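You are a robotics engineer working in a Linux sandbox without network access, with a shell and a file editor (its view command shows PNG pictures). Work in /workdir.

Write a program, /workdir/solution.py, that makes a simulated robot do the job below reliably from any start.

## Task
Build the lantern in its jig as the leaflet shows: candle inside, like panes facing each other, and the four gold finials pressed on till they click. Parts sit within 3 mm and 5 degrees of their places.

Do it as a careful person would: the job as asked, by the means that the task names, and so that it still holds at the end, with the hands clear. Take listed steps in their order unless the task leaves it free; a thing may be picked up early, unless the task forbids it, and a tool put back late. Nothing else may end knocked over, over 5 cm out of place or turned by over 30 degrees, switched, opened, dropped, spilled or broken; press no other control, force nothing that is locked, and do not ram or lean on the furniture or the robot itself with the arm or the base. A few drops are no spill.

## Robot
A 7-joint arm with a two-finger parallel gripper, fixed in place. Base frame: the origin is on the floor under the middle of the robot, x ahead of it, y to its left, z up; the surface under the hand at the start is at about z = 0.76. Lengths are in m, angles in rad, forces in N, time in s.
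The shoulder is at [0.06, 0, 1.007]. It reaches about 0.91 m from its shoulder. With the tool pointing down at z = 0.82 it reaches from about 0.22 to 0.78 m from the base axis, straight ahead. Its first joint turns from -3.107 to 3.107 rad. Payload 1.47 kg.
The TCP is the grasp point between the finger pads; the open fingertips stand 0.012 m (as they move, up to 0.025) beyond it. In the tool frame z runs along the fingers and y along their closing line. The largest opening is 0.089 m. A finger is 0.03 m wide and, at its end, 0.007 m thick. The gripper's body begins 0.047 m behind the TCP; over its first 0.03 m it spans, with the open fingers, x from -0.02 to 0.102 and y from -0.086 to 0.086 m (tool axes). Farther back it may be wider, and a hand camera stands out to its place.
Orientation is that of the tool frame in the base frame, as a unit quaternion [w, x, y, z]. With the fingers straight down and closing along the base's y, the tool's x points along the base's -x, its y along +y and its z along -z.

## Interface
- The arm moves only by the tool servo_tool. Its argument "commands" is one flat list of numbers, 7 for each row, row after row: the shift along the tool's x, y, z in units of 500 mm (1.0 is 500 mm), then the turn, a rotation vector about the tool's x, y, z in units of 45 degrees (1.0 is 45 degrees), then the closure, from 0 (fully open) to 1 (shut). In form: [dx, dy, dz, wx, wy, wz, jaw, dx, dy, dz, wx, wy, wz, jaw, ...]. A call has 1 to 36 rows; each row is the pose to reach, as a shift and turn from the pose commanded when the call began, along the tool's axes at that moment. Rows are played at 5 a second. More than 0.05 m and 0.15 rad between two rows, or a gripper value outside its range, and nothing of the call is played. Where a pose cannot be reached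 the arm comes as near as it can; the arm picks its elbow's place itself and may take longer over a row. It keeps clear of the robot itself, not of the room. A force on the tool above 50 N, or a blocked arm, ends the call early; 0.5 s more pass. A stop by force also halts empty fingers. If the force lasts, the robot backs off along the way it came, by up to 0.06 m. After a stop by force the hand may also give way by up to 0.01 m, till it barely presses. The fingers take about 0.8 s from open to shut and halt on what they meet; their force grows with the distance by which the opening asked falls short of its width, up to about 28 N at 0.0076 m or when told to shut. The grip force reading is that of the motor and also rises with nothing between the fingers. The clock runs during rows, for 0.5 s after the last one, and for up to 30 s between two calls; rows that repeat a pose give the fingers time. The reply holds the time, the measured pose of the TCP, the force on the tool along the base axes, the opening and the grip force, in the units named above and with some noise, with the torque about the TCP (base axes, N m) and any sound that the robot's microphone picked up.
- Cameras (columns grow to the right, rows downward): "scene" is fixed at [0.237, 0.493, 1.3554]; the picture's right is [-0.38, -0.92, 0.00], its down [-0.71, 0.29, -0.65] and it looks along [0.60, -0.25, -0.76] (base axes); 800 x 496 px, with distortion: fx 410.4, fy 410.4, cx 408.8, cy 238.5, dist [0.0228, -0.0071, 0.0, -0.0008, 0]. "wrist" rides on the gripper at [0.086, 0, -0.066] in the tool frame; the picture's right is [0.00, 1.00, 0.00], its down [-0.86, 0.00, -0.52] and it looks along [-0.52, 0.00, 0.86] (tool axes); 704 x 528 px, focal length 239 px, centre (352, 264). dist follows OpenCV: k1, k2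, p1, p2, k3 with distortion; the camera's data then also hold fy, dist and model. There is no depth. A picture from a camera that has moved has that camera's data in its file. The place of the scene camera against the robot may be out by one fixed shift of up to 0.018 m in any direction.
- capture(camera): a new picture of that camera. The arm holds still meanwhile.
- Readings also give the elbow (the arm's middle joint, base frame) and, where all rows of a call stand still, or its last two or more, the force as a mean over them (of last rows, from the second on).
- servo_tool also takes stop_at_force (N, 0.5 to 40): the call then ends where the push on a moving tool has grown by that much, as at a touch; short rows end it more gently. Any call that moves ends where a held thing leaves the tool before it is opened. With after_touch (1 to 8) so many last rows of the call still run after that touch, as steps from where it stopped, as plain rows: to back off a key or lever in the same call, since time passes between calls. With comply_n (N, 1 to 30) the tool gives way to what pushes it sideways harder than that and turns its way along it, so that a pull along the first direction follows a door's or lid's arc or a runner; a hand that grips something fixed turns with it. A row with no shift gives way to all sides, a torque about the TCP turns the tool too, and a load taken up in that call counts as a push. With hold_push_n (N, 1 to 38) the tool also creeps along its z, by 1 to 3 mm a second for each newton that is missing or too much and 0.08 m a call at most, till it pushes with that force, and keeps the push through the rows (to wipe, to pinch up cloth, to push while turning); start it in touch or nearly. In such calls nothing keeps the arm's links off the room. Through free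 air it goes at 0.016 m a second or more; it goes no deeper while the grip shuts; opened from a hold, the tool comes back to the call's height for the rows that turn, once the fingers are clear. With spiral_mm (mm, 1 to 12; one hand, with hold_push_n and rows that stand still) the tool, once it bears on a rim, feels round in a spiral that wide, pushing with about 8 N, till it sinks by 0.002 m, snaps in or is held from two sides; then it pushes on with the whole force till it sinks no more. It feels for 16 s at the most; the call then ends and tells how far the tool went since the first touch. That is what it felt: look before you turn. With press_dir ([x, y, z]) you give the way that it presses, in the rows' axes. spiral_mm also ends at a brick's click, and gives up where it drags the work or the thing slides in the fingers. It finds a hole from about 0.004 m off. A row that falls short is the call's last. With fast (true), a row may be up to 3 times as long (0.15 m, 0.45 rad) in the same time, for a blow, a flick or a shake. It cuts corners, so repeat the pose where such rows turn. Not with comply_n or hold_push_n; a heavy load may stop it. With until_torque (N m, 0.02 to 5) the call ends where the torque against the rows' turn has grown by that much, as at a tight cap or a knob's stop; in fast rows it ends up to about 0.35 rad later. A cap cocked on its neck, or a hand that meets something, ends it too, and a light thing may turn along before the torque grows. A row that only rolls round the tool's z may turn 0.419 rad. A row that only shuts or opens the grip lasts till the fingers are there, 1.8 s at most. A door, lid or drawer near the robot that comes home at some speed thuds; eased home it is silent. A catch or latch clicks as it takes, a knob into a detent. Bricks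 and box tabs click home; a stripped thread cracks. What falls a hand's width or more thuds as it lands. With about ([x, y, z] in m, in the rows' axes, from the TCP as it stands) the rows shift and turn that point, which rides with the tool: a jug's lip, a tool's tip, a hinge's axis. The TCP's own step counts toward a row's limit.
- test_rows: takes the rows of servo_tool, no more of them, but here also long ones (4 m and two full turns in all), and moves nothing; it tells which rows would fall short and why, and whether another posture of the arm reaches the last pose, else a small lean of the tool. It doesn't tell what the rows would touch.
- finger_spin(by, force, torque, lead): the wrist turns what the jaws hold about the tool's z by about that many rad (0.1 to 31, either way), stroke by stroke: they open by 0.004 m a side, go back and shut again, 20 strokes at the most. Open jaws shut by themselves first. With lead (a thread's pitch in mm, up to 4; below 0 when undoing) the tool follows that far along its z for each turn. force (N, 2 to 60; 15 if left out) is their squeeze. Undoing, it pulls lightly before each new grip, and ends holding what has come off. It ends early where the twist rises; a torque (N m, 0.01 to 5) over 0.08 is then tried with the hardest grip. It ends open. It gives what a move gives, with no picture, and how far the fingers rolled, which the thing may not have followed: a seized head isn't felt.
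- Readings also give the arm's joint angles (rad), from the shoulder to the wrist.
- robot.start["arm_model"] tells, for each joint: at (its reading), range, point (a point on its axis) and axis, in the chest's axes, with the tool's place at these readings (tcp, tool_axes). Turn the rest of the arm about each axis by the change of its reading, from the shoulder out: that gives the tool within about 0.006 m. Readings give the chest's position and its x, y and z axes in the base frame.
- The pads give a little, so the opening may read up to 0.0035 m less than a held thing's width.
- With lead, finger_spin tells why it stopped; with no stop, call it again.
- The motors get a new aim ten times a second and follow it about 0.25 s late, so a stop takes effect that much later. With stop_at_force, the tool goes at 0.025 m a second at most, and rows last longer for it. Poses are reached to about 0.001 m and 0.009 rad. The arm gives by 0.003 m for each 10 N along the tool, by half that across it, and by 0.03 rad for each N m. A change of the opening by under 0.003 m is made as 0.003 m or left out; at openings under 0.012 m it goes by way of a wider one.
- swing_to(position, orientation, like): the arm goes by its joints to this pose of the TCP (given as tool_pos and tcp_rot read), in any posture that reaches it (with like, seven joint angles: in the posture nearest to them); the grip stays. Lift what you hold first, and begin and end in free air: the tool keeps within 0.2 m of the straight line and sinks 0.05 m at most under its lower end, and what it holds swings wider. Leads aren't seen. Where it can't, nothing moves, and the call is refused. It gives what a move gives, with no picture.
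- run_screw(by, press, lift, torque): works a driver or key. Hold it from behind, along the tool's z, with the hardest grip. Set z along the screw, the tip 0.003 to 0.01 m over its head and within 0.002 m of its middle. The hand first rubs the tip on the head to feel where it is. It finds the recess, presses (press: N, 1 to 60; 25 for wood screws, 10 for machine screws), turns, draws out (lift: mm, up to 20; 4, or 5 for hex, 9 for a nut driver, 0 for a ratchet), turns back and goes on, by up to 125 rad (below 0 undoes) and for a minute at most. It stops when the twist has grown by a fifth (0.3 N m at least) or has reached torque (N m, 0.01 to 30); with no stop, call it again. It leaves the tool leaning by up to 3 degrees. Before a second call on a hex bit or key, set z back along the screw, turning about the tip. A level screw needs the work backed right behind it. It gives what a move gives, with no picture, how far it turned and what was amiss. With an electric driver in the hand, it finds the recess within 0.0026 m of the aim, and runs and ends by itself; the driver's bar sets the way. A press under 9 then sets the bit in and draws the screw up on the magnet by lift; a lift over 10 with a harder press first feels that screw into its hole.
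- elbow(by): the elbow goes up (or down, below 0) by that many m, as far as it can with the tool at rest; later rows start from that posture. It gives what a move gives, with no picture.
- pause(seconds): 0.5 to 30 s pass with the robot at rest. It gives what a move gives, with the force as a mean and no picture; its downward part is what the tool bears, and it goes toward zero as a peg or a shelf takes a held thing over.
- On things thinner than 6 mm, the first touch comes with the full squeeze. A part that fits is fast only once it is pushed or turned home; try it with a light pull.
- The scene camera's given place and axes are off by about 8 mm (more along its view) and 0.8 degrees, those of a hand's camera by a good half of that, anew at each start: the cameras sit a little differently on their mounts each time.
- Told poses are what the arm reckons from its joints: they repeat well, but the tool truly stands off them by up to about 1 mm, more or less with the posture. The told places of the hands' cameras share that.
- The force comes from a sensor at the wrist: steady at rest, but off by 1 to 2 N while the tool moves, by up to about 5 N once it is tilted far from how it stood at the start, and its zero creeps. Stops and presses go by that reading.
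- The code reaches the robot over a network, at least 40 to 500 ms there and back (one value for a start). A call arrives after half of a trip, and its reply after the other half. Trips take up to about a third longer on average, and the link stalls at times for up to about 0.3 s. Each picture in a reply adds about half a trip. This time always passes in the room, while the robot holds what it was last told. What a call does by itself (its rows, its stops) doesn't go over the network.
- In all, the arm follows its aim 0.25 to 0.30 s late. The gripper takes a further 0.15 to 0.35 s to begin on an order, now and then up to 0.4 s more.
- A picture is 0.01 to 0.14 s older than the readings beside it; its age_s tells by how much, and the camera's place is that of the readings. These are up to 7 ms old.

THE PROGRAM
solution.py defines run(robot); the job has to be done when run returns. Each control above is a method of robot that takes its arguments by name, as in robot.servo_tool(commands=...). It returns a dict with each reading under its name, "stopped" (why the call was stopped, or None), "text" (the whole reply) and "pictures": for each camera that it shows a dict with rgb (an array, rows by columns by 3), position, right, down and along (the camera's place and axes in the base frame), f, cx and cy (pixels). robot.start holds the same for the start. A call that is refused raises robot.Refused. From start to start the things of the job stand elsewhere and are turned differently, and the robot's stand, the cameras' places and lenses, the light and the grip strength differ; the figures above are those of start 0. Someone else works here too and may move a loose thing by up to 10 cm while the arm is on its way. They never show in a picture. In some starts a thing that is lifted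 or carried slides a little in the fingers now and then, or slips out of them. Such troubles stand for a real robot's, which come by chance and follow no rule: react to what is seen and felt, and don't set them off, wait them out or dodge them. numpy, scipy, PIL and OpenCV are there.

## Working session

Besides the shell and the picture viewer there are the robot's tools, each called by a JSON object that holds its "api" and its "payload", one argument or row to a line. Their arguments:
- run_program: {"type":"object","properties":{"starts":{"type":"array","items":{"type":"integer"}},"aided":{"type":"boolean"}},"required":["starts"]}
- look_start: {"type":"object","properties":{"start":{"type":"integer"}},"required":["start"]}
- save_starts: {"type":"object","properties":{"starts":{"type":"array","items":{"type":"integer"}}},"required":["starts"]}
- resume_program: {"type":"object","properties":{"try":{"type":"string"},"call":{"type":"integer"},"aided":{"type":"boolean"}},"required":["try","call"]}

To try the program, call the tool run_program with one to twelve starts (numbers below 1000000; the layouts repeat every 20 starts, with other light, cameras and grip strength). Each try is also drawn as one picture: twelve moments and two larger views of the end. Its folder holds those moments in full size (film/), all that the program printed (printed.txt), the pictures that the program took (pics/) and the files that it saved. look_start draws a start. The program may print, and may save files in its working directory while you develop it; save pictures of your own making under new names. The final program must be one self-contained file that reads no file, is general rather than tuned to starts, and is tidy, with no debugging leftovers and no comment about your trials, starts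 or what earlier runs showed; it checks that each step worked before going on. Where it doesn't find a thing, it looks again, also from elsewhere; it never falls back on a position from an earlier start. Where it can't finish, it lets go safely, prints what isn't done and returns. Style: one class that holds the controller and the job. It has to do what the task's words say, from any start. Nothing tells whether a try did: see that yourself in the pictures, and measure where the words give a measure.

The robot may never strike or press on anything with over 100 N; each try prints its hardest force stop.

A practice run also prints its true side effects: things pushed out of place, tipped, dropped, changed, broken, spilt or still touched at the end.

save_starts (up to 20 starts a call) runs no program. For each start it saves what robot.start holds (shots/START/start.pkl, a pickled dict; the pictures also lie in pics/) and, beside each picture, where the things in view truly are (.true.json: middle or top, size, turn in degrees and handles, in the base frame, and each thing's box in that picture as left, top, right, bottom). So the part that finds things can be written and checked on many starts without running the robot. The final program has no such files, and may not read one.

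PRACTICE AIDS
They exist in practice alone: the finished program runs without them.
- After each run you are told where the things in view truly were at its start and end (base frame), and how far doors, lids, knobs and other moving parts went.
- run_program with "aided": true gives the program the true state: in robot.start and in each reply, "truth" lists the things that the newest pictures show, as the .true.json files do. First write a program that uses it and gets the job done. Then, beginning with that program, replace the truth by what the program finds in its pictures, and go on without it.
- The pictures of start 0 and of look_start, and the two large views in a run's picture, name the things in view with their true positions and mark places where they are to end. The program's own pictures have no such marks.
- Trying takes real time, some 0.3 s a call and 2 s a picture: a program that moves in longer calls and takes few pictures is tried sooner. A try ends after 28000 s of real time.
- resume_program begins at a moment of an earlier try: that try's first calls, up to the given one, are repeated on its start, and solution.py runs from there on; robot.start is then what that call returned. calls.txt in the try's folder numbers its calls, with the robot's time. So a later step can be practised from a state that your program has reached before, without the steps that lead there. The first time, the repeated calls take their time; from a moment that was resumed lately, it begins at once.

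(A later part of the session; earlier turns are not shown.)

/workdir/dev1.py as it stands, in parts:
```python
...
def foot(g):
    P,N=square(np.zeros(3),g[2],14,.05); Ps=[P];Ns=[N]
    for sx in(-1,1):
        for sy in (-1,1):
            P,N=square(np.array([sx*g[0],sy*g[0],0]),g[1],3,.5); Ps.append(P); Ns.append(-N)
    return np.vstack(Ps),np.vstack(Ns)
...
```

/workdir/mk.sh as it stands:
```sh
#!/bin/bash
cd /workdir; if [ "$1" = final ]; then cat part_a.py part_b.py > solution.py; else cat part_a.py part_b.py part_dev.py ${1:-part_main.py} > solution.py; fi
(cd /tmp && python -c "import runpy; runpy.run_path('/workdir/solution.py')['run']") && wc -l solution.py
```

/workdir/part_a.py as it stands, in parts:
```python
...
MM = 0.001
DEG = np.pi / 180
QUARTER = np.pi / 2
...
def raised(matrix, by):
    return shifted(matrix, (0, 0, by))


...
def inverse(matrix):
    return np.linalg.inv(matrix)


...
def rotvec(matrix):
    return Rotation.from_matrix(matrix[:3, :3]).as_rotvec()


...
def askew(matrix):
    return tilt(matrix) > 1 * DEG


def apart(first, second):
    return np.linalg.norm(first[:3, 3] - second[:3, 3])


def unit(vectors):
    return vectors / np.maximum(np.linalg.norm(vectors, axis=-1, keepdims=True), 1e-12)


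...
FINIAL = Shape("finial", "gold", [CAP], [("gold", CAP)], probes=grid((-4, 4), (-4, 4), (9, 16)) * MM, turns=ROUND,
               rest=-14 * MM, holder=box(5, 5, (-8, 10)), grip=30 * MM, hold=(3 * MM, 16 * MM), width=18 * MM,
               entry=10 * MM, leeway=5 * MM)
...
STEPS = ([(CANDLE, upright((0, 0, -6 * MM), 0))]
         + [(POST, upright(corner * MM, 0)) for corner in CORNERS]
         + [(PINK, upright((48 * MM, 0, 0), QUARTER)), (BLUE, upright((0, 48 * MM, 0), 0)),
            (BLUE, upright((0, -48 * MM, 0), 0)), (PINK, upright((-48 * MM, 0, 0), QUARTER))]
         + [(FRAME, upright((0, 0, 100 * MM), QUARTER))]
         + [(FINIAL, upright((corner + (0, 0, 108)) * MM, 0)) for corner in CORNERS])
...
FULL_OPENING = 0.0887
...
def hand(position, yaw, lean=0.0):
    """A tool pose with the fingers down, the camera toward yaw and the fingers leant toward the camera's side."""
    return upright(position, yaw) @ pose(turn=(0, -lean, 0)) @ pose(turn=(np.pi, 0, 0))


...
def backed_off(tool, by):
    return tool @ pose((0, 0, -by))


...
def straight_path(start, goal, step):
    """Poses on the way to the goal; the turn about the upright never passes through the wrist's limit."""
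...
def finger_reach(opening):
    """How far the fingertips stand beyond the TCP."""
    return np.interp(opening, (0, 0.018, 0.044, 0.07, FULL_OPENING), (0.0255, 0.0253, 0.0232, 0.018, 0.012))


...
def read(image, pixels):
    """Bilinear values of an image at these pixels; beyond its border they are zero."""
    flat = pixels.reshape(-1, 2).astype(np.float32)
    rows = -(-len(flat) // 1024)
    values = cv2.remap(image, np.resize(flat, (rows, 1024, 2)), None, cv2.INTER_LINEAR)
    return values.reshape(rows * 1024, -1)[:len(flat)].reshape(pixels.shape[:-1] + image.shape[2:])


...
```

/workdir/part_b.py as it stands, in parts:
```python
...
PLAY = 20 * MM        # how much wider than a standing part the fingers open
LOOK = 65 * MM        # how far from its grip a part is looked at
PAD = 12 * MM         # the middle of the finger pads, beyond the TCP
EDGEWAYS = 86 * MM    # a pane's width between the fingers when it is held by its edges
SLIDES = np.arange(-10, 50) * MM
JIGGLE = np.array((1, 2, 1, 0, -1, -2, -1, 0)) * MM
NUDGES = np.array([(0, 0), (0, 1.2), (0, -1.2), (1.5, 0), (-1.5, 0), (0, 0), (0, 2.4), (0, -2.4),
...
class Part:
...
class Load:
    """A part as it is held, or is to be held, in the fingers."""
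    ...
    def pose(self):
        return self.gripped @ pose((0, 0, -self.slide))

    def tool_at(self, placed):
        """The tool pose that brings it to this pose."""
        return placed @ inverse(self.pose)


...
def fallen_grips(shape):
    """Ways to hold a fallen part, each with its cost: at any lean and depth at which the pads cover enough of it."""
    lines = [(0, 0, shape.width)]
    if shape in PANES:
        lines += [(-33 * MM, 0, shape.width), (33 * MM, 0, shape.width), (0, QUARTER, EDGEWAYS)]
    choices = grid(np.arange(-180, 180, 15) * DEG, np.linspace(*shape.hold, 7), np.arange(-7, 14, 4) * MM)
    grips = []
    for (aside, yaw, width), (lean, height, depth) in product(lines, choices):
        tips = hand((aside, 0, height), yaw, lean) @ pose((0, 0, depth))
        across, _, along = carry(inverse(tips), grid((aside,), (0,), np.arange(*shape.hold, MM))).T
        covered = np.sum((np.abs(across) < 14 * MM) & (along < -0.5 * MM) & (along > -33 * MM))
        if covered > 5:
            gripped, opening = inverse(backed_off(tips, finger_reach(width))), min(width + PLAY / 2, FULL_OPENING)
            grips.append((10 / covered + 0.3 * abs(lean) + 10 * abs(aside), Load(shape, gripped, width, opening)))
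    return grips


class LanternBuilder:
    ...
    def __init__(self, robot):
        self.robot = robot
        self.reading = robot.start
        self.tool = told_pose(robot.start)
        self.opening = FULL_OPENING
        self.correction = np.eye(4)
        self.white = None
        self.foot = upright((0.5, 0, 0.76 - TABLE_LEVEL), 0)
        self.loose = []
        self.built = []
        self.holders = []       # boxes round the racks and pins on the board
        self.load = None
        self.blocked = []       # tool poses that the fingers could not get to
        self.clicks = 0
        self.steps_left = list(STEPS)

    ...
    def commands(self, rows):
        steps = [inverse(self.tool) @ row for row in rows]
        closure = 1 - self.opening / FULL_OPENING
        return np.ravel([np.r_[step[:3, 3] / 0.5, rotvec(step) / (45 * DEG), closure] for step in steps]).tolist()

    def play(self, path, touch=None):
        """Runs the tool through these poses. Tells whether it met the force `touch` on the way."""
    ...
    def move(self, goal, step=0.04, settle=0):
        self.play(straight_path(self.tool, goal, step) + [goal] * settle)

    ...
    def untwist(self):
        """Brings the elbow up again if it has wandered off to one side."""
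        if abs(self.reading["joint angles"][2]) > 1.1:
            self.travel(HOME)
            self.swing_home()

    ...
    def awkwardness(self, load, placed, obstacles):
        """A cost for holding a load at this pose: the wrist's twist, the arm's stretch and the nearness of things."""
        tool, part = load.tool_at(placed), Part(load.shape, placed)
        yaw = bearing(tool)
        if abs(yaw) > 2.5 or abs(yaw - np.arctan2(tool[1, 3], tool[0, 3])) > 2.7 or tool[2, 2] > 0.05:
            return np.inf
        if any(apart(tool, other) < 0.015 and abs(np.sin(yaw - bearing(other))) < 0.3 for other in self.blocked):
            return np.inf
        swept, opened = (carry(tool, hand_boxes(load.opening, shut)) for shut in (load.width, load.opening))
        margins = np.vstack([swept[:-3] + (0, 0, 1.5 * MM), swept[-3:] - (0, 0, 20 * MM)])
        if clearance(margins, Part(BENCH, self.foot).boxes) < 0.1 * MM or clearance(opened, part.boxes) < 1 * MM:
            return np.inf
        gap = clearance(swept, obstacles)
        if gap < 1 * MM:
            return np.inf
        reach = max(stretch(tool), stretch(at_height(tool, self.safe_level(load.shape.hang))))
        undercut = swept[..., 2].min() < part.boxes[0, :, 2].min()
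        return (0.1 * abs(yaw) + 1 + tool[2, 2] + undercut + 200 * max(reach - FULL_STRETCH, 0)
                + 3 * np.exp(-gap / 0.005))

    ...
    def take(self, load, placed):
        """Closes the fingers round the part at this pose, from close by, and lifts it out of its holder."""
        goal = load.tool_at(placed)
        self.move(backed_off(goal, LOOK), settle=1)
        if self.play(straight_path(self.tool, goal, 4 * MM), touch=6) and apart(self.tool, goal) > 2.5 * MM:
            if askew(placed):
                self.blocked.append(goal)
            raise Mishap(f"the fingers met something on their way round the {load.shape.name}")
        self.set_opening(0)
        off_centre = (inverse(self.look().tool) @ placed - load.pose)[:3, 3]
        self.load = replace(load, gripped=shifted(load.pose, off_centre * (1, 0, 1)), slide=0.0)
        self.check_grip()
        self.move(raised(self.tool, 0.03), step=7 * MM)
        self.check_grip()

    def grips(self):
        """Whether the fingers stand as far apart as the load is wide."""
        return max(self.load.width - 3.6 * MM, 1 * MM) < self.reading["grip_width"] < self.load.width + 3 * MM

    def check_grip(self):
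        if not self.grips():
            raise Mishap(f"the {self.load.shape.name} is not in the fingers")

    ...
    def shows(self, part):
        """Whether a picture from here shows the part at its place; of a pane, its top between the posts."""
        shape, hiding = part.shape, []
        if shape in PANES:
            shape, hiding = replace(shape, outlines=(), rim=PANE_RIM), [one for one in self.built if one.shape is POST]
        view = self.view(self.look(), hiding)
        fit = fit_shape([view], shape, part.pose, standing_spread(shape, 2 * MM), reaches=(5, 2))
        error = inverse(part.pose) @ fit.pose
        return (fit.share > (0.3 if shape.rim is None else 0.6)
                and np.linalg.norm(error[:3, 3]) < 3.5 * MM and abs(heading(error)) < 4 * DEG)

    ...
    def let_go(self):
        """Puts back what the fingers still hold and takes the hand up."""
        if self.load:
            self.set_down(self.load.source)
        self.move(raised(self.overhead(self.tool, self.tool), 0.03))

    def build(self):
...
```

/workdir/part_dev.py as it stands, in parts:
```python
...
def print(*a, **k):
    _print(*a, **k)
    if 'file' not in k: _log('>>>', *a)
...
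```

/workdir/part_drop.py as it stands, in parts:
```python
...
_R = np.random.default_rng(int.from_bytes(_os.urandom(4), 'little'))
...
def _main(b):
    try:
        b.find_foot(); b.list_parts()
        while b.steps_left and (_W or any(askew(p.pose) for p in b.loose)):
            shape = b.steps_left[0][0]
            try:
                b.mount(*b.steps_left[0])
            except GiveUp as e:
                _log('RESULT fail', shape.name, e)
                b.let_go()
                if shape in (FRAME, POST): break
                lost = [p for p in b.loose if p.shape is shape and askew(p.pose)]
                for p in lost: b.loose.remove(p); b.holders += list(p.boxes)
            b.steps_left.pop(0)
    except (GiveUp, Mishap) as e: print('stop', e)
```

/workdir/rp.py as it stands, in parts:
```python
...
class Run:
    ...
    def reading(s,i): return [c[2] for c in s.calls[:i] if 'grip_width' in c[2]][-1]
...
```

```bash
cd /workdir && python - <<'E'
s=open('part_b.py').read()
def rep(a,b):
    global s
    assert s.count(a)==1,(s.count(a),a); s=s.replace(a,b)
rep('''        steps = [inverse(self.tool) @ row for row in rows]
        closure = 1 - self.opening / FULL_OPENING
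        return np.ravel([np.r_[step[:3, 3] / 0.5, rotvec(step) / (45 * DEG), closure] for step in steps]).tolist()
''','''        """These tool poses in servo_tool's terms; each turn follows on from the last, even beyond half a circle."""
        numbers, turn = [], np.zeros(3)
        for step in inverse(self.tool) @ rows:
            ways = rotvec(step) - np.outer((0, 2 * np.pi), unit(rotvec(step)))
            turn = ways[np.linalg.norm(ways - turn, axis=1).argmin()]
            numbers += np.r_[step[:3, 3] / 0.5, turn / (45 * DEG), 1 - self.opening / FULL_OPENING].tolist()
        return numbers
''')
rep('''        """Brings the elbow up again if it has wandered off to one side."""
        if abs(self.reading["joint angles"][2]) > 1.1:
''','''        """Brings the arm back to its usual posture if the elbow has wandered off or the wrist has flipped."""
        angles = self.reading["joint angles"]
        if abs(angles[2]) > 1.1 or angles[5] < 0:
''')
rep('''        return (fit.share > (0.3 if shape.rim is None else 0.6)
''','''        return (fit.matched > 12 and fit.share > (0.3 if shape.rim is None else 0.6)
''')
rep('''        self.blocked = []       # tool poses that the fingers could not get to
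''','''        self.failed = []        # tool poses from which a fallen part could not be taken
''')
rep("for other in self.blocked):","for other in self.failed):")
rep('''        goal = load.tool_at(placed)
        self.move(backed_off(goal, LOOK), settle=1)
        if self.play(straight_path(self.tool, goal, 4 * MM), touch=6) and apart(self.tool, goal) > 2.5 * MM:
            if askew(placed):
                self.blocked.append(goal)
            raise''','''        goal = load.tool_at(placed)
        if askew(placed):
            self.failed.append(goal)
        self.move(backed_off(goal, LOOK), settle=1)
        if self.play(straight_path(self.tool, goal, 4 * MM), touch=6) and apart(self.tool, goal) > 2.5 * MM:
            raise''')
rep('''        self.move(raised(self.tool, 0.03), step=7 * MM)
        self.check_grip()
''','''        self.move(raised(self.tool, 0.03), step=7 * MM)
        self.check_grip()
        self.failed.clear()
''')
rep('''        if gap < 1 * MM:
''','''        if gap < 0.3 * MM:
''')
rep('''            gripped, opening = inverse(backed_off(tips, finger_reach(width))), min(width + PLAY / 2, FULL_OPENING)
            grips.append((10 / covered + 0.3 * abs(lean) + 10 * abs(aside), Load(shape, gripped, width, opening)))
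    return grips
''','''            grips.append((10 / covered + 0.3 * abs(lean) + 10 * abs(aside), tips, width))
    if shape is FINIAL:
        grips += [(1, pose(shape.middle, (QUARTER, 0, 0)) @ hand((aside * MM, 0, -6 * MM), 0), END_TO_END)
                  for aside in (-9, 0, 9)]
    return [(cost, Load(shape, inverse(backed_off(tips, finger_reach(width))), width,
                        min(width + PLAY / 2, FULL_OPENING))) for cost, tips, width in grips]
''')
rep('''EDGEWAYS = 86 * MM    # a pane's width between the fingers when it is held by its edges
''','''EDGEWAYS = 86 * MM    # a pane's width between the fingers when it is held by its edges
END_TO_END = 21 * MM  # a finial's width between the fingers when it is held by its ends
''')
open('part_b.py','w').write(s)
E
cat ik.py | sed -n 1,80p
```

```text
import pickle,numpy as np
from scipy.spatial.transform import Rotation as R
S=pickle.load(open('shots/0/start.pkl','rb')); AM=S['arm_model']
q0=np.array(AM['at']); LIM=np.array(AM['range']); PT=np.array(AM['point'])+(0,0,1.007); AX=np.array(AM['axis']); AX/=np.linalg.norm(AX,axis=1)[:,None]
T0=np.eye(4); T0[:3,:3]=np.array(AM['tool_axes']).T; T0[:3,3]=np.array(AM['tcp'])+(0,0,1.007)
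K=[np.array([[0,-a[2],a[1]],[a[2],0,-a[0]],[-a[1],a[0],0]]) for a in AX]
def fk(q):
    T=np.eye(4); ax=[]; pt=[]
    for k in range(7):
        ax.append(T[:3,:3]@AX[k]); pt.append(T[:3,:3]@PT[k]+T[:3,3]); d=q[k]-q0[k]
        E=np.eye(4); E[:3,:3]=np.eye(3)+np.sin(d)*K[k]+(1-np.cos(d))*K[k]@K[k]; E[:3,3]=PT[k]-E[:3,:3]@PT[k]; T=T@E
    T=T@T0; ax=np.array(ax); return T,np.vstack([np.cross(ax,T[:3,3]-np.array(pt)).T,.3*ax.T])
def step(q,G,n=25):
    for _ in range(n):
        T,J=fk(q); e=np.r_[G[:3,3]-T[:3,3],.3*R.from_matrix(G[:3,:3]@T[:3,:3].T).as_rotvec()]
        if np.linalg.norm(e)<1.5e-3: return q,True
        for _ in range(2):
            dq=J.T@np.linalg.solve(J@J.T+2e-4*np.eye(6),e); J=J*~(((q+dq)<LIM[:,0]+.05)|((q+dq)>LIM[:,1]-.05))
        q=np.clip(q+dq*min(1,.3/max(abs(dq).max(),1e-9)),LIM[:,0]+.05,LIM[:,1]-.05)
    return q,False
class Fake:
    start=dict(tool_pos=[0,0,0],tcp_rot=[1,0,0,0]); n=0
    class Refused(Exception): pass
    def bind(s,b,M): s.b=b; s.M=M; b.robot=s; b.tool=M.HOME; s.q,ok=step(np.array([0,-.2,0,1.9,0,1.4,0.]),M.HOME,200); assert ok
    def test_rows(s,commands):
        s.n+=1; M=s.M; q=s.q; prev=s.b.tool; rows=np.reshape(commands,(-1,7)); assert len(rows)<=36
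        for r in rows:
            G=s.b.tool@M.pose(r[:3]*.5,r[3:6]*np.pi/4); rv=M.rotvec(M.inverse(prev)@G); n=int(max(M.apart(prev,G)/.08,np.linalg.norm(rv)/.3))+1
            for u in np.arange(1,n+1)/n:
                P=prev@M.pose(turn=u*rv); P[:3,3]=prev[:3,3]*(1-u)+u*G[:3,3]; q,ok=step(q,P)
                if not ok: return dict(text='short')
            prev=G
        return dict(text='ok')
```

```bash
cd /workdir && cat mkres.py; grep -n "test_rows" runs/027_start90/calls.txt | sed -n 1,3p; python - <<'E'
import pickle
c=pickle.load(open('runs/027_start90/calls.pkl','rb'))
print(sum(n!='test_rows' for n,_,_ in c[:555]), sum(n!='test_rows' for n,_,_ in c[:696]))
E
sed -n '552,560p' runs/027_start90/calls.txt | cut -c1-120; wc -l runs/027_start90/calls.txt; timeout 500 python t43.py f 027_start90 027_start91 027_start92
```

```text
"""mkres.py run nbuilt [extra code]: dev main that restores the state of a recorded run"""
from rp import *
r=Run(sys.argv[1]); n=int(sys.argv[2]); code=sys.argv[3] if len(sys.argv)>3 else ''
w=measure_white([r.pic(i) for i in r.caps[1:8]],r.foot)
open('part_res.py','w').write(f'''
def _main(b):
    b.correction=np.array({r.c.tolist()}); b.foot=np.array({r.foot.tolist()}); b.white=np.array({w.tolist()})
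    b.opening=b.reading['grip_width']; b.find_foot=lambda: None
    b.built=[Part(s,b.foot@p) for s,p in STEPS[:{n}]]; b.steps_left=list(STEPS[{n}:])
    {code}
    b.build()
''')
114:114 206.0 s test_rows
115:115 206.2 s test_rows
116:116 207.8 s test_rows
485 623
552 975.5 s servo_tool
553 979.7 s servo_tool
554 981.3 s servo_tool
555 981.5 s capture
556 986.5 s test_rows
557 987.4 s test_rows
558 989.1 s test_rows
559 991.2 s servo_tool
560 993.8 s servo_tool
759 runs/027_start90/calls.txt
027_start90 113 post [ 14.06 138.52   2.13] tilt 90: pick yaw 102 tilt 1 place yaw -90 tilt 0 w 16 tcp [-24.32   0.     2.  ] short 0
      STAGE [-85. 180. -14.] -> pick yaw -90 tilt 15 place yaw -0 tilt 75 w 16 tcp [-23.49   0.    88.3 ] short 0 [11 tests 3s]
027_start90 120 post [-85. 180. -14.] tilt 90: pick yaw -90 tilt 15 place yaw -0 tilt 75 w 16 tcp [-23.49   0.    88.3 ] short 0 [3 tests 1s]
027_start90 247 post [-45.13  36.38   8.25] tilt 90: pick yaw 18 tilt 60 place yaw -90 tilt 30 w 16 tcp [  8.16   0.   112.14] short 0 [3 tests 1s]
027_start90 258 post [-85. 180. -14.] tilt 90: pick yaw -90 tilt 15 place yaw -0 tilt 75 w 16 tcp [-23.49   0.    88.3 ] short 0 [3 tests 1s]
027_start90 266 post [-45.13  36.38   8.25] tilt 90: pick yaw 18 tilt 15 place yaw -90 tilt 15 w 16 tcp [23.49  0.   88.3 ] short 0
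      STAGE [-85. 165. -14.] -> pick yaw 90 tilt 0 place yaw 90 tilt 0 w 16 tcp [-24.32   0.    34.  ] short 0 [5 tests 1s]
027_start90 277 post [-85. 210. -14.] tilt 90: pick yaw 45 tilt 0 place yaw 90 tilt 0 w 16 tcp [24.32  0.   82.  ] short 0
      STAGE [-85. 180. -14.] -> pick yaw -90 tilt 15 place yaw -0 tilt 75 w 16 tcp [-23.49   0.    88.3 ] short 0 [15 tests 3s]
027_start90 283 post [-45.13  36.38   8.25] tilt 90: pick yaw 18 tilt 15 place yaw 90 tilt 15 w 16 tcp [23.49  0.   88.3 ] short 0
      STAGE [-85. 180. -14.] -> pick yaw -90 tilt 0 place yaw -0 tilt 0 w 16 tcp [-24.32   0.    98.  ] short 0 [9 tests 3s]
027_start90 286 post [  34. -105.  -14.] tilt 90: pick yaw -0 tilt 30 place yaw 90 tilt 30 w 16 tcp [24.53  0.   96.16] short 0
      STAGE [-85. 180. -14.] -> pick yaw -90 tilt 15 place yaw -0 tilt 75 w 16 tcp [-23.49   0.    88.3 ] short 0 [13 tests 3s]
027_start90 290 post [-45.13  36.38   8.25] tilt 90: pick yaw 18 tilt 15 place yaw -45 tilt 15 w 16 tcp [23.49  0.   88.3 ] short 0
      STAGE [-85. 150. -14.] -> pick yaw -45 tilt 0 place yaw -45 tilt 0 w 16 tcp [24.32  0.   82.  ] short 0 [5 tests 1s]
027_start90 293 post [-85. 150. -14.] tilt 90: pick yaw 135 tilt 30 place yaw -0 tilt 60 w 16 tcp [-24.53   0.    80.16] short 0 [6 tests 1s]
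027_start90 555 pink pane [ 30.45 -98.4    3.02] tilt 61: pick yaw -90 tilt 29 place yaw -90 tilt 0 w 86 tcp [ 0.   11.87 80.  ] short 0
      STAGE [-85.  150.  -20.5] -> pick yaw 90 tilt 0 place yaw -0 tilt 90 w 86 tcp [ -0.   -11.87  95.  ] short 60 [12 tests 5s]
027_start90 696 finial [ -10.1  -272.94  -12.06] tilt 90: pick yaw -2 tilt 0 place yaw -0 tilt 0 w 21 tcp [ -9.   -19.06  11.5 ] short 0
      STAGE [-85. 180. -13.] -> pick yaw 90 tilt 0 place yaw 90 tilt 90 w 18 tcp [-24.3   0.   16. ] short 0 [9 tests 5s]
027_start91 203 pink pane [110.58 -76.09 -16.72] tilt 97: pick yaw -118 tilt 14 place yaw -0 tilt 0 w 86 tcp [ 0.   11.87 95.  ] short 0
      STAGE [-85.  210.  -20.5] -> pick yaw -0 tilt 45 place yaw -0 tilt 45 w 86 tcp [  0.     5.56 100.56] short 60 [30 tests 9s]
027_start91 213 pink pane [-85.  195.  -20.5] tilt 90: pick yaw -90 tilt 0 place yaw -0 tilt 0 w 86 tcp [ 0.   11.87 80.  ] short 0
      STAGE [-85.  210.  -20.5] -> pick yaw -0 tilt 45 place yaw -0 tilt 45 w 86 tcp [  0.     5.56 100.56] short 60 [25 tests 8s]
027_start91 214 pink pane [110.58 -76.09 -16.72] tilt 97: pick yaw 62 tilt 14 place yaw -0 tilt 0 w 86 tcp [ -0.   -11.87   5.  ] short 0
      STAGE [-85.  210.  -20.5] -> pick yaw -0 tilt 0 place yaw -0 tilt 0 w 86 tcp [ -0.   -11.87  20.  ] short 0 [5 tests 2s]
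027_start91 217 pink pane [-85.  210.  -20.5] tilt 90: pick yaw -0 tilt 45 place yaw -0 tilt 45 w 86 tcp [  0.     5.56 100.56] short 60 UPENDED [16 tests 8s]
027_start91 217 pink pane [110.58 -76.09 -16.72] tilt 97: pick yaw -118 tilt 14 place yaw -0 tilt 0 w 86 tcp [ 0.   11.87 95.  ] short 0
      STAGE [-85.  210.  -20.5] -> pick yaw -0 tilt 0 place yaw -0 tilt 0 w 86 tcp [ 0.   11.87 80.  ] short 0 [5 tests 2s]
027_start91 302 blue pane [-26.21   8.29  33.4 ] tilt 90: NONE [0 tests 9s]
027_start91 304 pink pane [110.58 -76.09 -16.72] tilt 97: pick yaw -118 tilt 14 place yaw -0 tilt 0 w 86 tcp [ 0.   11.87 95.  ] short 0
      STAGE [-85.  210.  -20.5] -> pick yaw -0 tilt 45 place yaw -0 tilt 45 w 86 tcp [  0.     5.56 100.56] short 60 [29 tests 9s]
027_start91 664 pink pane [-212.01  -16.55  -59.21] tilt 89: NONE [5 tests 6s]
027_start91 669 pink pane [-85.  195.  -20.5] tilt 90: pick yaw -90 tilt 0 place yaw -0 tilt 0 w 86 tcp [ 0.   11.87 80.  ] short 0
      STAGE [-85.  210.  -20.5] -> pick yaw -0 tilt 45 place yaw -0 tilt 45 w 86 tcp [  0.     5.56 100.56] short 60 [25 tests 8s]
027_start91 671 pink pane [-212.01  -16.55  -59.21] tilt 89: NONE [4 tests 6s]
027_start91 674 pink pane [-85.  210.  -20.5] tilt 90: pick yaw -0 tilt 45 place yaw -0 tilt 45 w 86 tcp [  0.     5.56 100.56] short 60 UPENDED [18 tests 7s]
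027_start91 676 pink pane [-212.01  -16.55  -59.21] tilt 89: NONE [4 tests 5s]
027_start92 104 candle [218.62  54.12 -42.93] tilt 88: pick yaw 80 tilt 43 place yaw -0 tilt 45 w 38 tcp [ 7.56  0.   51.56] short 0 [3 tests 2s]
027_start92 165 candle [212.06  55.57 -42.74] tilt 88: pick yaw 81 tilt 43 place yaw -0 tilt 45 w 38 tcp [ 7.56  0.   51.56] short 0 [3 tests 2s]
027_start92 333 pink pane [  -4.94 -277.2    -1.72] tilt 90: NONE [0 tests 4s]
```

```bash
cd /workdir && cat > mkres.py <<'E'
"""mkres.py run nbuilt [extra code]: dev main that restores the state of a recorded run"""
import pickle,sys,numpy as np
st=pickle.load(open(f'runs/{sys.argv[1]}/states.pkl','rb'))[0][2]; n=int(sys.argv[2]); code=sys.argv[3] if len(sys.argv)>3 else ''
open('part_res.py','w').write(f'''
def _main(b):
    b.correction=np.array({st['correction'].tolist()}); b.foot=np.array({st['foot'].tolist()}); b.white=np.array({np.array(st['white']).tolist()})
    b.holders=list(np.array({np.array(st['holders'][:10]).tolist()}))
    b.opening=b.reading['grip_width']; b.find_foot=lambda: None
    b.built=[Part(s,b.foot@p) for s,p in STEPS[:{n}]]; b.steps_left=list(STEPS[{n}:])
    {code}
    b.build()
''')
E
python mkres.py 027_start90 8 && ./mk.sh part_res.py
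```

```text
1443 solution.py
```

{"api": "resume_program", "payload": {
  "try": "027_start90",
  "call": 554,
  "aided": true
}}

```text
start 90: the program ran to its end; ended at 1501 s after 277 calls; force stops 0; side effects: none; picture: runs/028_start90/film.png
truly, at the start (base frame, m): battery candle middle [0.495, 0.295, 0.832], turned -90.0 degrees; grooved post middle [0.535, 0.485, 0.866], turned -90.0 degrees; grooved post middle [0.535, 0.415, 0.866], turned -90.0 degrees; grooved post middle [0.61, 0.485, 0.866], turned -90.0 degrees; grooved post middle [0.61, 0.415, 0.866], turned -90.0 degrees; pink lantern pane middle [0.65, -0.055, 0.848], turned -90.0 degrees; blue lantern pane middle [0.65, -0.175, 0.848], turned -90.0 degrees; blue lantern pane middle [0.59, -0.055, 0.848], turned -90.0 degrees; pink lantern pane middle [0.59, -0.175, 0.848], turned -90.0 degrees; lantern top frame middle [0.615, 0.295, 0.83], turned -90.0 degrees; gilt finial middle [0.52, -0.02, 0.818], turned -90.0 degrees; gilt finial middle [0.52, -0.082, 0.818], turned -90.0 degrees; gilt finial middle [0.52, -0.144, 0.818], turned -90.0 degrees; gilt finial middle [0.52, -0.206, 0.818], turned -90.0 degrees; lantern foot middle [0.57, 0.12, 0.811], turned -90.0 degrees; lantern work board middle [0.57, 0.12, 0.792], turned -90.0 degrees
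truly, at the end (base frame, m): battery candle middle [0.571, 0.12, 0.848], turned -90.0 degrees; grooved post middle [0.618, 0.168, 0.874], turned -179.0 degrees; grooved post middle [0.522, 0.072, 0.874], turned -91.0 degrees; grooved post middle [0.523, 0.168, 0.874], turned -180.0 degrees; pink lantern pane middle [0.523, 0.12, 0.87], turned -90.0 degrees; blue lantern pane middle [0.571, 0.072, 0.87], turned -180.0 degrees; blue lantern pane middle [0.571, 0.168, 0.87], turned 0.0 degrees; pink lantern pane middle [0.619, 0.121, 0.87], turned 90.0 degrees; lantern top frame middle [0.57, 0.12, 0.944], turned -90.0 degrees; gilt finial middle [0.618, 0.168, 0.941], turned -91.0 degrees; gilt finial middle [0.619, 0.072, 0.941], turned -90.0 degrees; gilt finial middle [0.523, 0.168, 0.941], turned -90.0 degrees; gilt finial middle [0.522, 0.072, 0.941], turned -90.0 degrees; lantern foot middle [0.57, 0.12, 0.811], turned -90.0 degrees; lantern work board middle [0.57, 0.12, 0.792], turned -90.0 degrees
truly, parts that move: drying box door turns from 0 (shut) to 110 (open) degrees: 0 at the start, 0 to 0 on the way, 0 at the end; drying box knob turns from -35 (shut) to 35 (open) degrees: -35 at the start, -35 to -35 on the way, -35 at the end
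The lantern is built.
calls 277 t 1500.5 real 497
```

```bash
cd /workdir && python - <<'E'
import re
s=open('part_drop.py').read()
s=re.sub(r"_W = set.*","_W = set(int(k) for k in _R.choice(14, 4, replace=False))",s)
a=s.index("                b.let_go()\n"); b=s.index("            b.steps_left.pop(0)")
s=s[:a]+"                b.let_go(); break\n"+s[b:]
open('part_drop.py','w').write(s)
E
tail -14 part_drop.py; ./mk.sh part_drop.py; cat > dg.sh <<'E'
for d in runs/$1_start*; do echo "== $d"; grep "DROP\|RESULT\|FALLEN\|examine\|>>>\|set_down\|!!!\|Traceback" $d/log.txt | grep -v "snap None\|thud None\|STAGE\|not in the fingers.XX" | sed 's/ t[0-9]* p[0-9]*\]/]/; s/  */ /g' | uniq | cut -c1-${2:-150}; done
E
```

```text
    _cross(b, goal)
LanternBuilder.cross = _dcross
def _main(b):
    try:
        b.find_foot(); b.list_parts()
        while b.steps_left and (_W or any(askew(p.pose) for p in b.loose)):
            shape = b.steps_left[0][0]
            try:
                b.mount(*b.steps_left[0])
            except GiveUp as e:
                _log('RESULT fail', shape.name, e)
                b.let_go(); break
            b.steps_left.pop(0)
    except (GiveUp, Mishap) as e: print('stop', e)
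1463 solution.py
```

{"api": "run_program", "payload": {
  "starts": [94,95,96,97,98,99,100,101],
  "aided": true
}}

```text
start 94: the program ran to its end; ended at 1251 s after 711 calls; force stops 0; side effects: none; picture: runs/029_start94/film.png
truly, at the start (base frame, m): battery candle middle [0.445, 0.245, 0.832], turned -90.0 degrees; grooved post middle [0.485, 0.435, 0.866], turned -90.0 degrees; grooved post middle [0.485, 0.365, 0.866], turned -90.0 degrees; grooved post middle [0.56, 0.435, 0.866], turned -90.0 degrees; grooved post middle [0.56, 0.365, 0.866], turned -90.0 degrees; pink lantern pane middle [0.6, -0.105, 0.848], turned -90.0 degrees; blue lantern pane middle [0.6, -0.225, 0.848], turned -90.0 degrees; blue lantern pane middle [0.54, -0.105, 0.848], turned -90.0 degrees; pink lantern pane middle [0.54, -0.225, 0.848], turned -90.0 degrees; lantern top frame middle [0.565, 0.245, 0.83], turned -90.0 degrees; gilt finial middle [0.47, -0.07, 0.818], turned -90.0 degrees; gilt finial middle [0.47, -0.132, 0.818], turned -90.0 degrees; gilt finial middle [0.47, -0.194, 0.818], turned -90.0 degrees; gilt finial middle [0.47, -0.256, 0.818], turned -90.0 degrees
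truly, at the end (base frame, m): battery candle middle [0.52, 0.07, 0.848], turned -91.0 degrees; grooved post middle [0.568, 0.118, 0.874], turned 1.0 degrees; grooved post middle [0.472, 0.022, 0.874], turned -90.0 degrees; grooved post middle [0.472, 0.118, 0.874], turned 0.0 degrees; pink lantern pane middle [0.472, 0.071, 0.87], turned 90.0 degrees; blue lantern pane middle [0.52, 0.022, 0.87], turned 0.0 degrees; blue lantern pane middle [0.521, 0.118, 0.87], turned 0.0 degrees; lantern top frame middle [0.52, 0.07, 0.944], turned -90.0 degrees; gilt finial middle [0.568, 0.118, 0.941], turned -90.0 degrees; gilt finial middle [0.568, 0.022, 0.941], turned -90.0 degrees; gilt finial middle [0.52, -0.084, 0.809], turned 147.0 degrees; gilt finial middle [0.473, 0.118, 0.941], turned 90.0 degrees; lantern foot middle [0.52, 0.07, 0.811], turned -90.0 degrees; lantern work board middle [0.52, 0.07, 0.792], turned -90.0 degrees; felt block middle [0.775, 0.205, 0.774], turned -55.0 degrees; sponge middle [0.8, 0.095, 0.776]
truly, parts that move: drying box door turns from 0 (shut) to 110 (open) degrees: 0 at the start, 0 to 0 on the way, 0 at the end; drying box knob turns from -35 (shut) to 35 (open) degrees: -35 at the start, -35 to -35 on the way, -35 at the end
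Trying again: the post is not in the fingers.
Trying again: the pink pane is not in the fingers.
Trying again: the blue pane is not in the fingers.
Trying again: the finial is not in the fingers.
calls 711 t 1251.0 real 1334

start 95: the program ran to its end; ended at 1087 s after 653 calls; force stops 0; side effects: none; picture: runs/029_start95/film.png
truly, at the start (base frame, m): battery candle middle [0.495, 0.195, 0.832], turned -90.0 degrees; grooved post middle [0.535, 0.385, 0.866], turned -90.0 degrees; grooved post middle [0.535, 0.315, 0.866], turned -90.0 degrees; grooved post middle [0.61, 0.385, 0.866], turned -90.0 degrees; grooved post middle [0.61, 0.315, 0.866], turned -90.0 degrees; pink lantern pane middle [0.65, -0.155, 0.848], turned -90.0 degrees; blue lantern pane middle [0.65, -0.275, 0.848], turned -90.0 degrees; blue lantern pane middle [0.59, -0.155, 0.848], turned -90.0 degrees; pink lantern pane middle [0.59, -0.275, 0.848], turned -90.0 degrees; lantern top frame middle [0.615, 0.195, 0.83], turned -90.0 degrees; gilt finial middle [0.52, -0.12, 0.818], turned -90.0 degrees; gilt finial middle [0.52, -0.182, 0.818], turned -90.0 degrees; gilt finial middle [0.52, -0.244, 0.818], turned -90.0 degrees; gilt finial middle [0.52, -0.306, 0.818], turned -90.0 degrees; lantern foot middle [0.57, 0.02, 0.811], turned -90.0 degrees; lantern work board middle [0.57, 0.02, 0.792], turned -90.0 degrees
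truly, at the end (base frame, m): battery candle middle [0.57, 0.02, 0.848], turned -90.0 degrees; grooved post middle [0.618, 0.068, 0.874], turned 1.0 degrees; grooved post middle [0.522, -0.028, 0.874], turned -90.0 degrees; grooved post middle [0.522, 0.068, 0.874], turned 0.0 degrees; pink lantern pane middle [0.522, 0.02, 0.87], turned -90.0 degrees; blue lantern pane middle [0.57, -0.028, 0.87], turned 0.0 degrees; blue lantern pane middle [0.57, 0.068, 0.87], turned 0.0 degrees; lantern top frame middle [0.57, 0.02, 0.944], turned 90.0 degrees; gilt finial middle [0.618, 0.068, 0.941], turned -90.0 degrees; gilt finial middle [0.618, -0.028, 0.941], turned -74.0 degrees; gilt finial middle [0.522, 0.068, 0.941], turned -102.0 degrees; gilt finial middle [0.52, -0.306, 0.818], turned -90.0 degrees; lantern foot middle [0.57, 0.02, 0.811], turned -90.0 degrees; lantern work board middle [0.57, 0.02, 0.792], turned -90.0 degrees; felt block middle [0.825, 0.155, 0.774], turned -55.0 degrees; sponge middle [0.85, 0.045, 0.776]
truly, parts that move: drying box door turns from 0 (shut) to 110 (open) degrees: 0 at the start, 0 to 0 on the way, 0 at the end; drying box knob turns from -35 (shut) to 35 (open) degrees: -35 at the start, -35 to -35 on the way, -35 at the end
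Trying again: the post is not in the fingers.
Trying again: the top frame is not in the fingers.
Trying again: the finial is not in the fingers.
Trying again: the finial is not in the fingers.
calls 653 t 1087.4 real 1166

start 96: the program ran to its end; ended at 936 s after 515 calls; force stops 0; side effects: none; picture: runs/029_start96/film.png
truly, at the start (base frame, m): battery candle middle [0.395, 0.145, 0.832], turned -90.0 degrees; grooved post middle [0.435, 0.335, 0.866], turned -90.0 degrees; grooved post middle [0.435, 0.265, 0.866], turned -90.0 degrees; grooved post middle [0.51, 0.335, 0.866], turned -90.0 degrees; grooved post middle [0.51, 0.265, 0.866], turned -90.0 degrees; pink lantern pane middle [0.55, -0.205, 0.848], turned -90.0 degrees; blue lantern pane middle [0.55, -0.325, 0.848], turned -90.0 degrees; blue lantern pane middle [0.49, -0.205, 0.848], turned -90.0 degrees; pink lantern pane middle [0.49, -0.325, 0.848], turned -90.0 degrees; lantern top frame middle [0.515, 0.145, 0.83], turned -90.0 degrees; gilt finial middle [0.42, -0.17, 0.818], turned -90.0 degrees; gilt finial middle [0.42, -0.232, 0.818], turned -90.0 degrees; gilt finial middle [0.42, -0.294, 0.818], turned -90.0 degrees; gilt finial middle [0.42, -0.356, 0.818], turned -90.0 degrees; lantern foot middle [0.47, -0.03, 0.811], turned -90.0 degrees; lantern work board middle [0.47, -0.03, 0.792], turned -90.0 degrees
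truly, at the end (base frame, m): grooved post middle [0.518, -0.078, 0.874], turned -91.0 degrees; grooved post middle [0.518, 0.018, 0.874], turned -180.0 degrees; grooved post middle [0.421, -0.078, 0.874], turned -90.0 degrees; grooved post middle [0.422, 0.018, 0.874], turned 0.0 degrees; pink lantern pane middle [0.518, -0.03, 0.87], turned -90.0 degrees; blue lantern pane middle [0.47, -0.078, 0.87], turned 180.0 degrees; blue lantern pane middle [0.47, 0.018, 0.87], turned 0.0 degrees; pink lantern pane middle [0.422, -0.03, 0.87], turned -90.0 degrees; lantern top frame middle [0.528, 0.169, 0.822], turned 174.0 degrees; gilt finial middle [0.42, -0.294, 0.818], turned -90.0 degrees; gilt finial middle [0.42, -0.356, 0.818], turned -90.0 degrees; lantern foot middle [0.47, -0.03, 0.811], turned -90.0 degrees; lantern work board middle [0.47, -0.03, 0.792], turned -90.0 degrees; felt block middle [0.725, 0.105, 0.774], turned -55.0 degrees; wax tin middle [0.75, 0.195, 0.77], turned -90.0 degrees; mixing cup middle [0.732, 0.308, 0.795], turned -90.0 degrees
truly, parts that move: drying box door turns from 0 (shut) to 110 (open) degrees: 0 at the start, 0 to 0 on the way, 0 at the end; drying box knob turns from -35 (shut) to 35 (open) degrees: -35 at the start, -35 to -35 on the way, -35 at the end
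Trying again: the post is not in the fingers.
Trying again: the pink pane is not in the fingers.
Trying again: the top frame is not in the fingers.
calls 515 t 936.1 real 942

start 97: the program ran to its end; ended at 611 s after 373 calls; force stops 2, the hardest at 55 N; side effects: none; picture: runs/029_start97/film.png
truly, at the start (base frame, m): battery candle middle [0.345, 0.095, 0.832], turned -90.0 degrees; grooved post middle [0.385, 0.285, 0.866], turned -90.0 degrees; grooved post middle [0.385, 0.215, 0.866], turned -90.0 degrees; grooved post middle [0.46, 0.285, 0.866], turned -90.0 degrees; grooved post middle [0.46, 0.215, 0.866], turned -90.0 degrees; pink lantern pane middle [0.5, -0.255, 0.848], turned -90.0 degrees; blue lantern pane middle [0.5, -0.375, 0.848], turned -90.0 degrees; blue lantern pane middle [0.44, -0.255, 0.848], turned -90.0 degrees; pink lantern pane middle [0.44, -0.375, 0.848], turned -90.0 degrees; lantern top frame middle [0.465, 0.095, 0.83], turned -90.0 degrees; gilt finial middle [0.37, -0.22, 0.818], turned -90.0 degrees; gilt finial middle [0.37, -0.282, 0.818], turned -90.0 degrees; gilt finial middle [0.37, -0.344, 0.818], turned -90.0 degrees; gilt finial middle [0.37, -0.406, 0.818], turned -90.0 degrees; lantern foot middle [0.42, -0.08, 0.811], turned -90.0 degrees; lantern work board middle [0.42, -0.08, 0.792], turned -90.0 degrees
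truly, at the end (base frame, m): battery candle middle [0.42, -0.08, 0.848], turned -90.0 degrees; grooved post middle [0.468, -0.128, 0.874], turned -90.0 degrees; grooved post middle [0.468, -0.032, 0.874], turned -180.0 degrees; grooved post middle [0.372, -0.128, 0.874], turned -90.0 degrees; grooved post middle [0.372, -0.032, 0.874], turned 0.0 degrees; pink lantern pane middle [0.468, -0.08, 0.87], turned 90.0 degrees; blue lantern pane middle [0.611, -0.245, 0.761], turned -68.0 degrees; blue lantern pane middle [0.421, -0.032, 0.87], turned 0.0 degrees; pink lantern pane middle [0.44, -0.375, 0.848], turned -90.0 degrees; lantern top frame middle [0.465, 0.095, 0.83], turned -90.0 degrees; gilt finial middle [0.37, -0.22, 0.818], turned -90.0 degrees; gilt finial middle [0.37, -0.282, 0.818], turned -90.0 degrees; gilt finial middle [0.37, -0.344, 0.818], turned -90.0 degrees; gilt finial middle [0.37, -0.406, 0.818], turned -90.0 degrees; drying box door middle [0.751, -0.326, 0.887], turned to -0.0 degrees (shut 0.0, open 110.0); leaflet middle [0.88, -0.365, 1.133], turned -90.0 degrees
truly, parts that move: drying box door turns from 0 (shut) to 110 (open) degrees: 0 at the start, 0 to 0 on the way, -0 at the end; drying box knob turns from -35 (shut) to 35 (open) degrees: -35 at the start, -35 to -35 on the way, -35 at the end
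Trying again: the pink pane is not in the fingers.
Trying again: the blue pane is not in the fingers.
Trying again: stopped in row 7: the force on the tool passed its limit at 50 N (the readings are from after the stop); the commanded pose is now the measured one.
Trying again: stopped in row 6: the force on the tool passed its limit at 55 N (the readings are from after the stop); the commanded pose is now the measured one.
stop the arm fell short
calls 373 t 610.8 real 628

start 98: the program ran to its end; ended at 687 s after 433 calls; force stops 0; side effects: none; picture: runs/029_start98/film.png
truly, at the start (base frame, m): battery candle middle [0.445, 0.245, 0.832], turned -90.0 degrees; grooved post middle [0.485, 0.435, 0.866], turned -90.0 degrees; grooved post middle [0.485, 0.365, 0.866], turned -90.0 degrees; grooved post middle [0.56, 0.435, 0.866], turned -90.0 degrees; grooved post middle [0.56, 0.365, 0.866], turned -90.0 degrees; pink lantern pane middle [0.6, -0.105, 0.848], turned -90.0 degrees; blue lantern pane middle [0.6, -0.225, 0.848], turned -90.0 degrees; blue lantern pane middle [0.54, -0.105, 0.848], turned -90.0 degrees; pink lantern pane middle [0.54, -0.225, 0.848], turned -90.0 degrees; lantern top frame middle [0.565, 0.245, 0.83], turned -90.0 degrees; gilt finial middle [0.47, -0.07, 0.818], turned -90.0 degrees; gilt finial middle [0.47, -0.132, 0.818], turned -90.0 degrees; gilt finial middle [0.47, -0.194, 0.818], turned -90.0 degrees; gilt finial middle [0.47, -0.256, 0.818], turned -90.0 degrees; lantern foot middle [0.52, 0.07, 0.811], turned -90.0 degrees; lantern work board middle [0.52, 0.07, 0.792], turned -90.0 degrees
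truly, at the end (base frame, m): battery candle middle [0.518, 0.069, 0.848], turned 15.0 degrees; grooved post middle [0.567, 0.022, 0.874], turned -90.0 degrees; grooved post middle [0.568, 0.118, 0.874], turned 1.0 degrees; grooved post middle [0.471, 0.022, 0.874], turned -90.0 degrees; grooved post middle [0.472, 0.118, 0.874], turned 177.0 degrees; pink lantern pane middle [0.6, -0.105, 0.848], turned -90.0 degrees; blue lantern pane middle [0.6, -0.225, 0.848], turned -90.0 degrees; blue lantern pane middle [0.52, 0.118, 0.87], turned 0.0 degrees; pink lantern pane middle [0.568, 0.07, 0.87], turned -91.0 degrees; lantern top frame middle [0.565, 0.245, 0.83], turned -90.0 degrees; gilt finial middle [0.47, -0.07, 0.818], turned -90.0 degrees; gilt finial middle [0.47, -0.132, 0.818], turned -90.0 degrees; gilt finial middle [0.47, -0.194, 0.818], turned -90.0 degrees; gilt finial middle [0.47, -0.256, 0.818], turned -90.0 degrees; lantern foot middle [0.52, 0.07, 0.811], turned -90.0 degrees; lantern work board middle [0.52, 0.07, 0.792], turned -90.0 degrees
truly, parts that move: drying box door turns from 0 (shut) to 110 (open) degrees: 0 at the start, 0 to 0 on the way, 0 at the end
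Trying again: the candle is not in the fingers.
Trying again: the post is not in the fingers.
Trying again: the post is not in the fingers.
Trying again: the blue pane is not in the fingers.
calls 433 t 686.9 real 672

start 99: the program ran to its end; ended at 325 s after 174 calls; force stops 0; side effects: none; picture: runs/029_start99/film.png
truly, at the start (base frame, m): battery candle middle [0.395, 0.145, 0.832], turned -90.0 degrees; grooved post middle [0.435, 0.335, 0.866], turned -90.0 degrees; grooved post middle [0.435, 0.265, 0.866], turned -90.0 degrees; grooved post middle [0.51, 0.335, 0.866], turned -90.0 degrees; grooved post middle [0.51, 0.265, 0.866], turned -90.0 degrees; pink lantern pane middle [0.55, -0.205, 0.848], turned -90.0 degrees; blue lantern pane middle [0.55, -0.325, 0.848], turned -90.0 degrees; blue lantern pane middle [0.49, -0.205, 0.848], turned -90.0 degrees; pink lantern pane middle [0.49, -0.325, 0.848], turned -90.0 degrees; lantern top frame middle [0.515, 0.145, 0.83], turned -90.0 degrees; gilt finial middle [0.42, -0.17, 0.818], turned -90.0 degrees; gilt finial middle [0.42, -0.232, 0.818], turned -90.0 degrees; gilt finial middle [0.42, -0.294, 0.818], turned -90.0 degrees; gilt finial middle [0.42, -0.356, 0.818], turned -90.0 degrees; lantern foot middle [0.47, -0.03, 0.811], turned -90.0 degrees; lantern work board middle [0.47, -0.03, 0.792], turned -90.0 degrees
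truly, at the end (base frame, m): battery candle middle [0.159, 0.092, 0.064], turned 179.0 degrees; grooved post middle [0.435, 0.335, 0.866], turned -90.0 degrees; grooved post middle [0.435, 0.265, 0.866], turned -90.0 degrees; grooved post middle [0.51, 0.335, 0.866], turned -90.0 degrees; grooved post middle [0.51, 0.265, 0.866], turned -90.0 degrees; pink lantern pane middle [0.55, -0.205, 0.848], turned -90.0 degrees; blue lantern pane middle [0.55, -0.325, 0.848], turned -90.0 degrees; blue lantern pane middle [0.49, -0.205, 0.848], turned -90.0 degrees; pink lantern pane middle [0.49, -0.325, 0.848], turned -90.0 degrees; lantern top frame middle [0.515, 0.145, 0.83], turned -90.0 degrees; gilt finial middle [0.42, -0.17, 0.818], turned -90.0 degrees; gilt finial middle [0.42, -0.232, 0.818], turned -90.0 degrees; gilt finial middle [0.42, -0.294, 0.818], turned -90.0 degrees; gilt finial middle [0.42, -0.356, 0.818], turned -90.0 degrees; wax tin middle [0.75, 0.195, 0.77], turned -90.0 degrees; felt block middle [0.725, 0.105, 0.774], turned -55.0 degrees
truly, parts that move: drying box door turns from 0 (shut) to 110 (open) degrees: 0 at the start, 0 to 0 on the way, 0 at the end
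Trying again: the candle is not in the fingers.
calls 174 t 325.2 real 315

start 100: the program ran to its end; ended at 1134 s after 576 calls; force stops 0; side effects: none; picture: runs/029_start100/film.png
truly, at the start (base frame, m): battery candle middle [0.345, 0.245, 0.832], turned -90.0 degrees; grooved post middle [0.385, 0.435, 0.866], turned -90.0 degrees; grooved post middle [0.385, 0.365, 0.866], turned -90.0 degrees; grooved post middle [0.46, 0.435, 0.866], turned -90.0 degrees; grooved post middle [0.46, 0.365, 0.866], turned -90.0 degrees; pink lantern pane middle [0.5, -0.105, 0.848], turned -90.0 degrees; blue lantern pane middle [0.5, -0.225, 0.848], turned -90.0 degrees; blue lantern pane middle [0.44, -0.105, 0.848], turned -90.0 degrees; pink lantern pane middle [0.44, -0.225, 0.848], turned -90.0 degrees; lantern top frame middle [0.465, 0.245, 0.83], turned -90.0 degrees; gilt finial middle [0.37, -0.07, 0.818], turned -90.0 degrees; gilt finial middle [0.37, -0.132, 0.818], turned -90.0 degrees; gilt finial middle [0.37, -0.194, 0.818], turned -90.0 degrees; gilt finial middle [0.37, -0.256, 0.818], turned -90.0 degrees; drying box door middle [0.751, -0.176, 0.887], turned to 0.0 degrees (shut 0.0, open 110.0); drying box plug middle [0.67, -0.548, 0.92], turned 180.0 degrees
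truly, at the end (base frame, m): battery candle middle [0.419, 0.069, 0.848], turned -90.0 degrees; grooved post middle [0.468, 0.021, 0.874], turned 178.0 degrees; grooved post middle [0.469, 0.118, 0.874], turned 180.0 degrees; grooved post middle [0.372, 0.022, 0.874], turned -91.0 degrees; grooved post middle [0.372, 0.118, 0.874], turned 2.0 degrees; pink lantern pane middle [0.372, 0.07, 0.87], turned 90.0 degrees; blue lantern pane middle [0.42, 0.022, 0.87], turned 0.0 degrees; blue lantern pane middle [0.421, 0.118, 0.87], turned 0.0 degrees; pink lantern pane middle [0.469, 0.071, 0.87], turned -90.0 degrees; lantern top frame middle [0.465, 0.245, 0.83], turned -90.0 degrees; gilt finial middle [0.37, -0.07, 0.818], turned -90.0 degrees; gilt finial middle [0.37, -0.132, 0.818], turned -90.0 degrees; gilt finial middle [0.37, -0.194, 0.818], turned -90.0 degrees; gilt finial middle [0.369, -0.256, 0.818], turned -90.0 degrees; lantern foot middle [0.42, 0.07, 0.811], turned -90.0 degrees; lantern work board middle [0.42, 0.07, 0.792], turned -90.0 degrees
truly, parts that move: drying box door turns from 0 (shut) to 110 (open) degrees: 0 at the start, 0 to 0 on the way, 0 at the end; drying box knob turns from -35 (shut) to 35 (open) degrees: -35 at the start, -35 to -35 on the way, -35 at the end
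Trying again: the post is not in the fingers.
Trying again: the post is not where it was.
Trying again: the post is not in the fingers.
Trying again: the blue pane is not in the fingers.
Trying again: the pink pane is not in the fingers.
calls 576 t 1132.9 real 1101

start 101: the program ran to its end; ended at 1388 s after 673 calls; force stops 0; side effects: none; picture: runs/029_start101/film.png
truly, at the start (base frame, m): battery candle middle [0.345, 0.295, 0.832], turned -90.0 degrees; grooved post middle [0.385, 0.485, 0.866], turned -90.0 degrees; grooved post middle [0.385, 0.415, 0.866], turned -90.0 degrees; grooved post middle [0.46, 0.485, 0.866], turned -90.0 degrees; grooved post middle [0.46, 0.415, 0.866], turned -90.0 degrees; pink lantern pane middle [0.5, -0.055, 0.848], turned -90.0 degrees; blue lantern pane middle [0.5, -0.175, 0.848], turned -90.0 degrees; blue lantern pane middle [0.44, -0.055, 0.848], turned -90.0 degrees; pink lantern pane middle [0.44, -0.175, 0.848], turned -90.0 degrees; lantern top frame middle [0.465, 0.295, 0.83], turned -90.0 degrees; gilt finial middle [0.37, -0.02, 0.818], turned -90.0 degrees; gilt finial middle [0.37, -0.082, 0.818], turned -90.0 degrees; gilt finial middle [0.37, -0.144, 0.818], turned -90.0 degrees; gilt finial middle [0.37, -0.206, 0.818], turned -90.0 degrees; lantern foot middle [0.42, 0.12, 0.811], turned -90.0 degrees; lantern work board middle [0.42, 0.12, 0.792], turned -90.0 degrees
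truly, at the end (base frame, m): battery candle middle [0.42, 0.12, 0.848], turned -98.0 degrees; grooved post middle [0.468, 0.168, 0.874], turned -180.0 degrees; grooved post middle [0.372, 0.072, 0.874], turned -90.0 degrees; grooved post middle [0.372, 0.168, 0.875], turned -1.0 degrees; pink lantern pane middle [0.372, 0.12, 0.87], turned 90.0 degrees; blue lantern pane middle [0.42, 0.072, 0.87], turned 0.0 degrees; blue lantern pane middle [0.421, 0.168, 0.87], turned 0.0 degrees; lantern top frame middle [0.42, 0.12, 0.944], turned -90.0 degrees; gilt finial middle [0.468, 0.168, 0.941], turned -90.0 degrees; gilt finial middle [0.432, -0.01, 0.809], turned 177.0 degrees; gilt finial middle [0.469, 0.072, 0.941], turned -90.0 degrees; gilt finial middle [0.372, 0.168, 0.941], turned -90.0 degrees; lantern foot middle [0.42, 0.12, 0.811], turned -90.0 degrees; lantern work board middle [0.42, 0.12, 0.792], turned -90.0 degrees; felt block middle [0.675, 0.255, 0.774], turned -55.0 degrees; sponge middle [0.7, 0.145, 0.776]
truly, parts that move: drying box door turns from 0 (shut) to 110 (open) degrees: 0 at the start, 0 to 0 on the way, 0 at the end; drying box knob turns from -35 (shut) to 35 (open) degrees: -35 at the start, -35 to -35 on the way, -35 at the end
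Trying again: the candle is not in the fingers.
Trying again: the pink pane is not in the fingers.
Trying again: the pink pane is not in the fingers.
Trying again: the finial is not in the fingers.
calls 673 t 1387.3 real 1416
```

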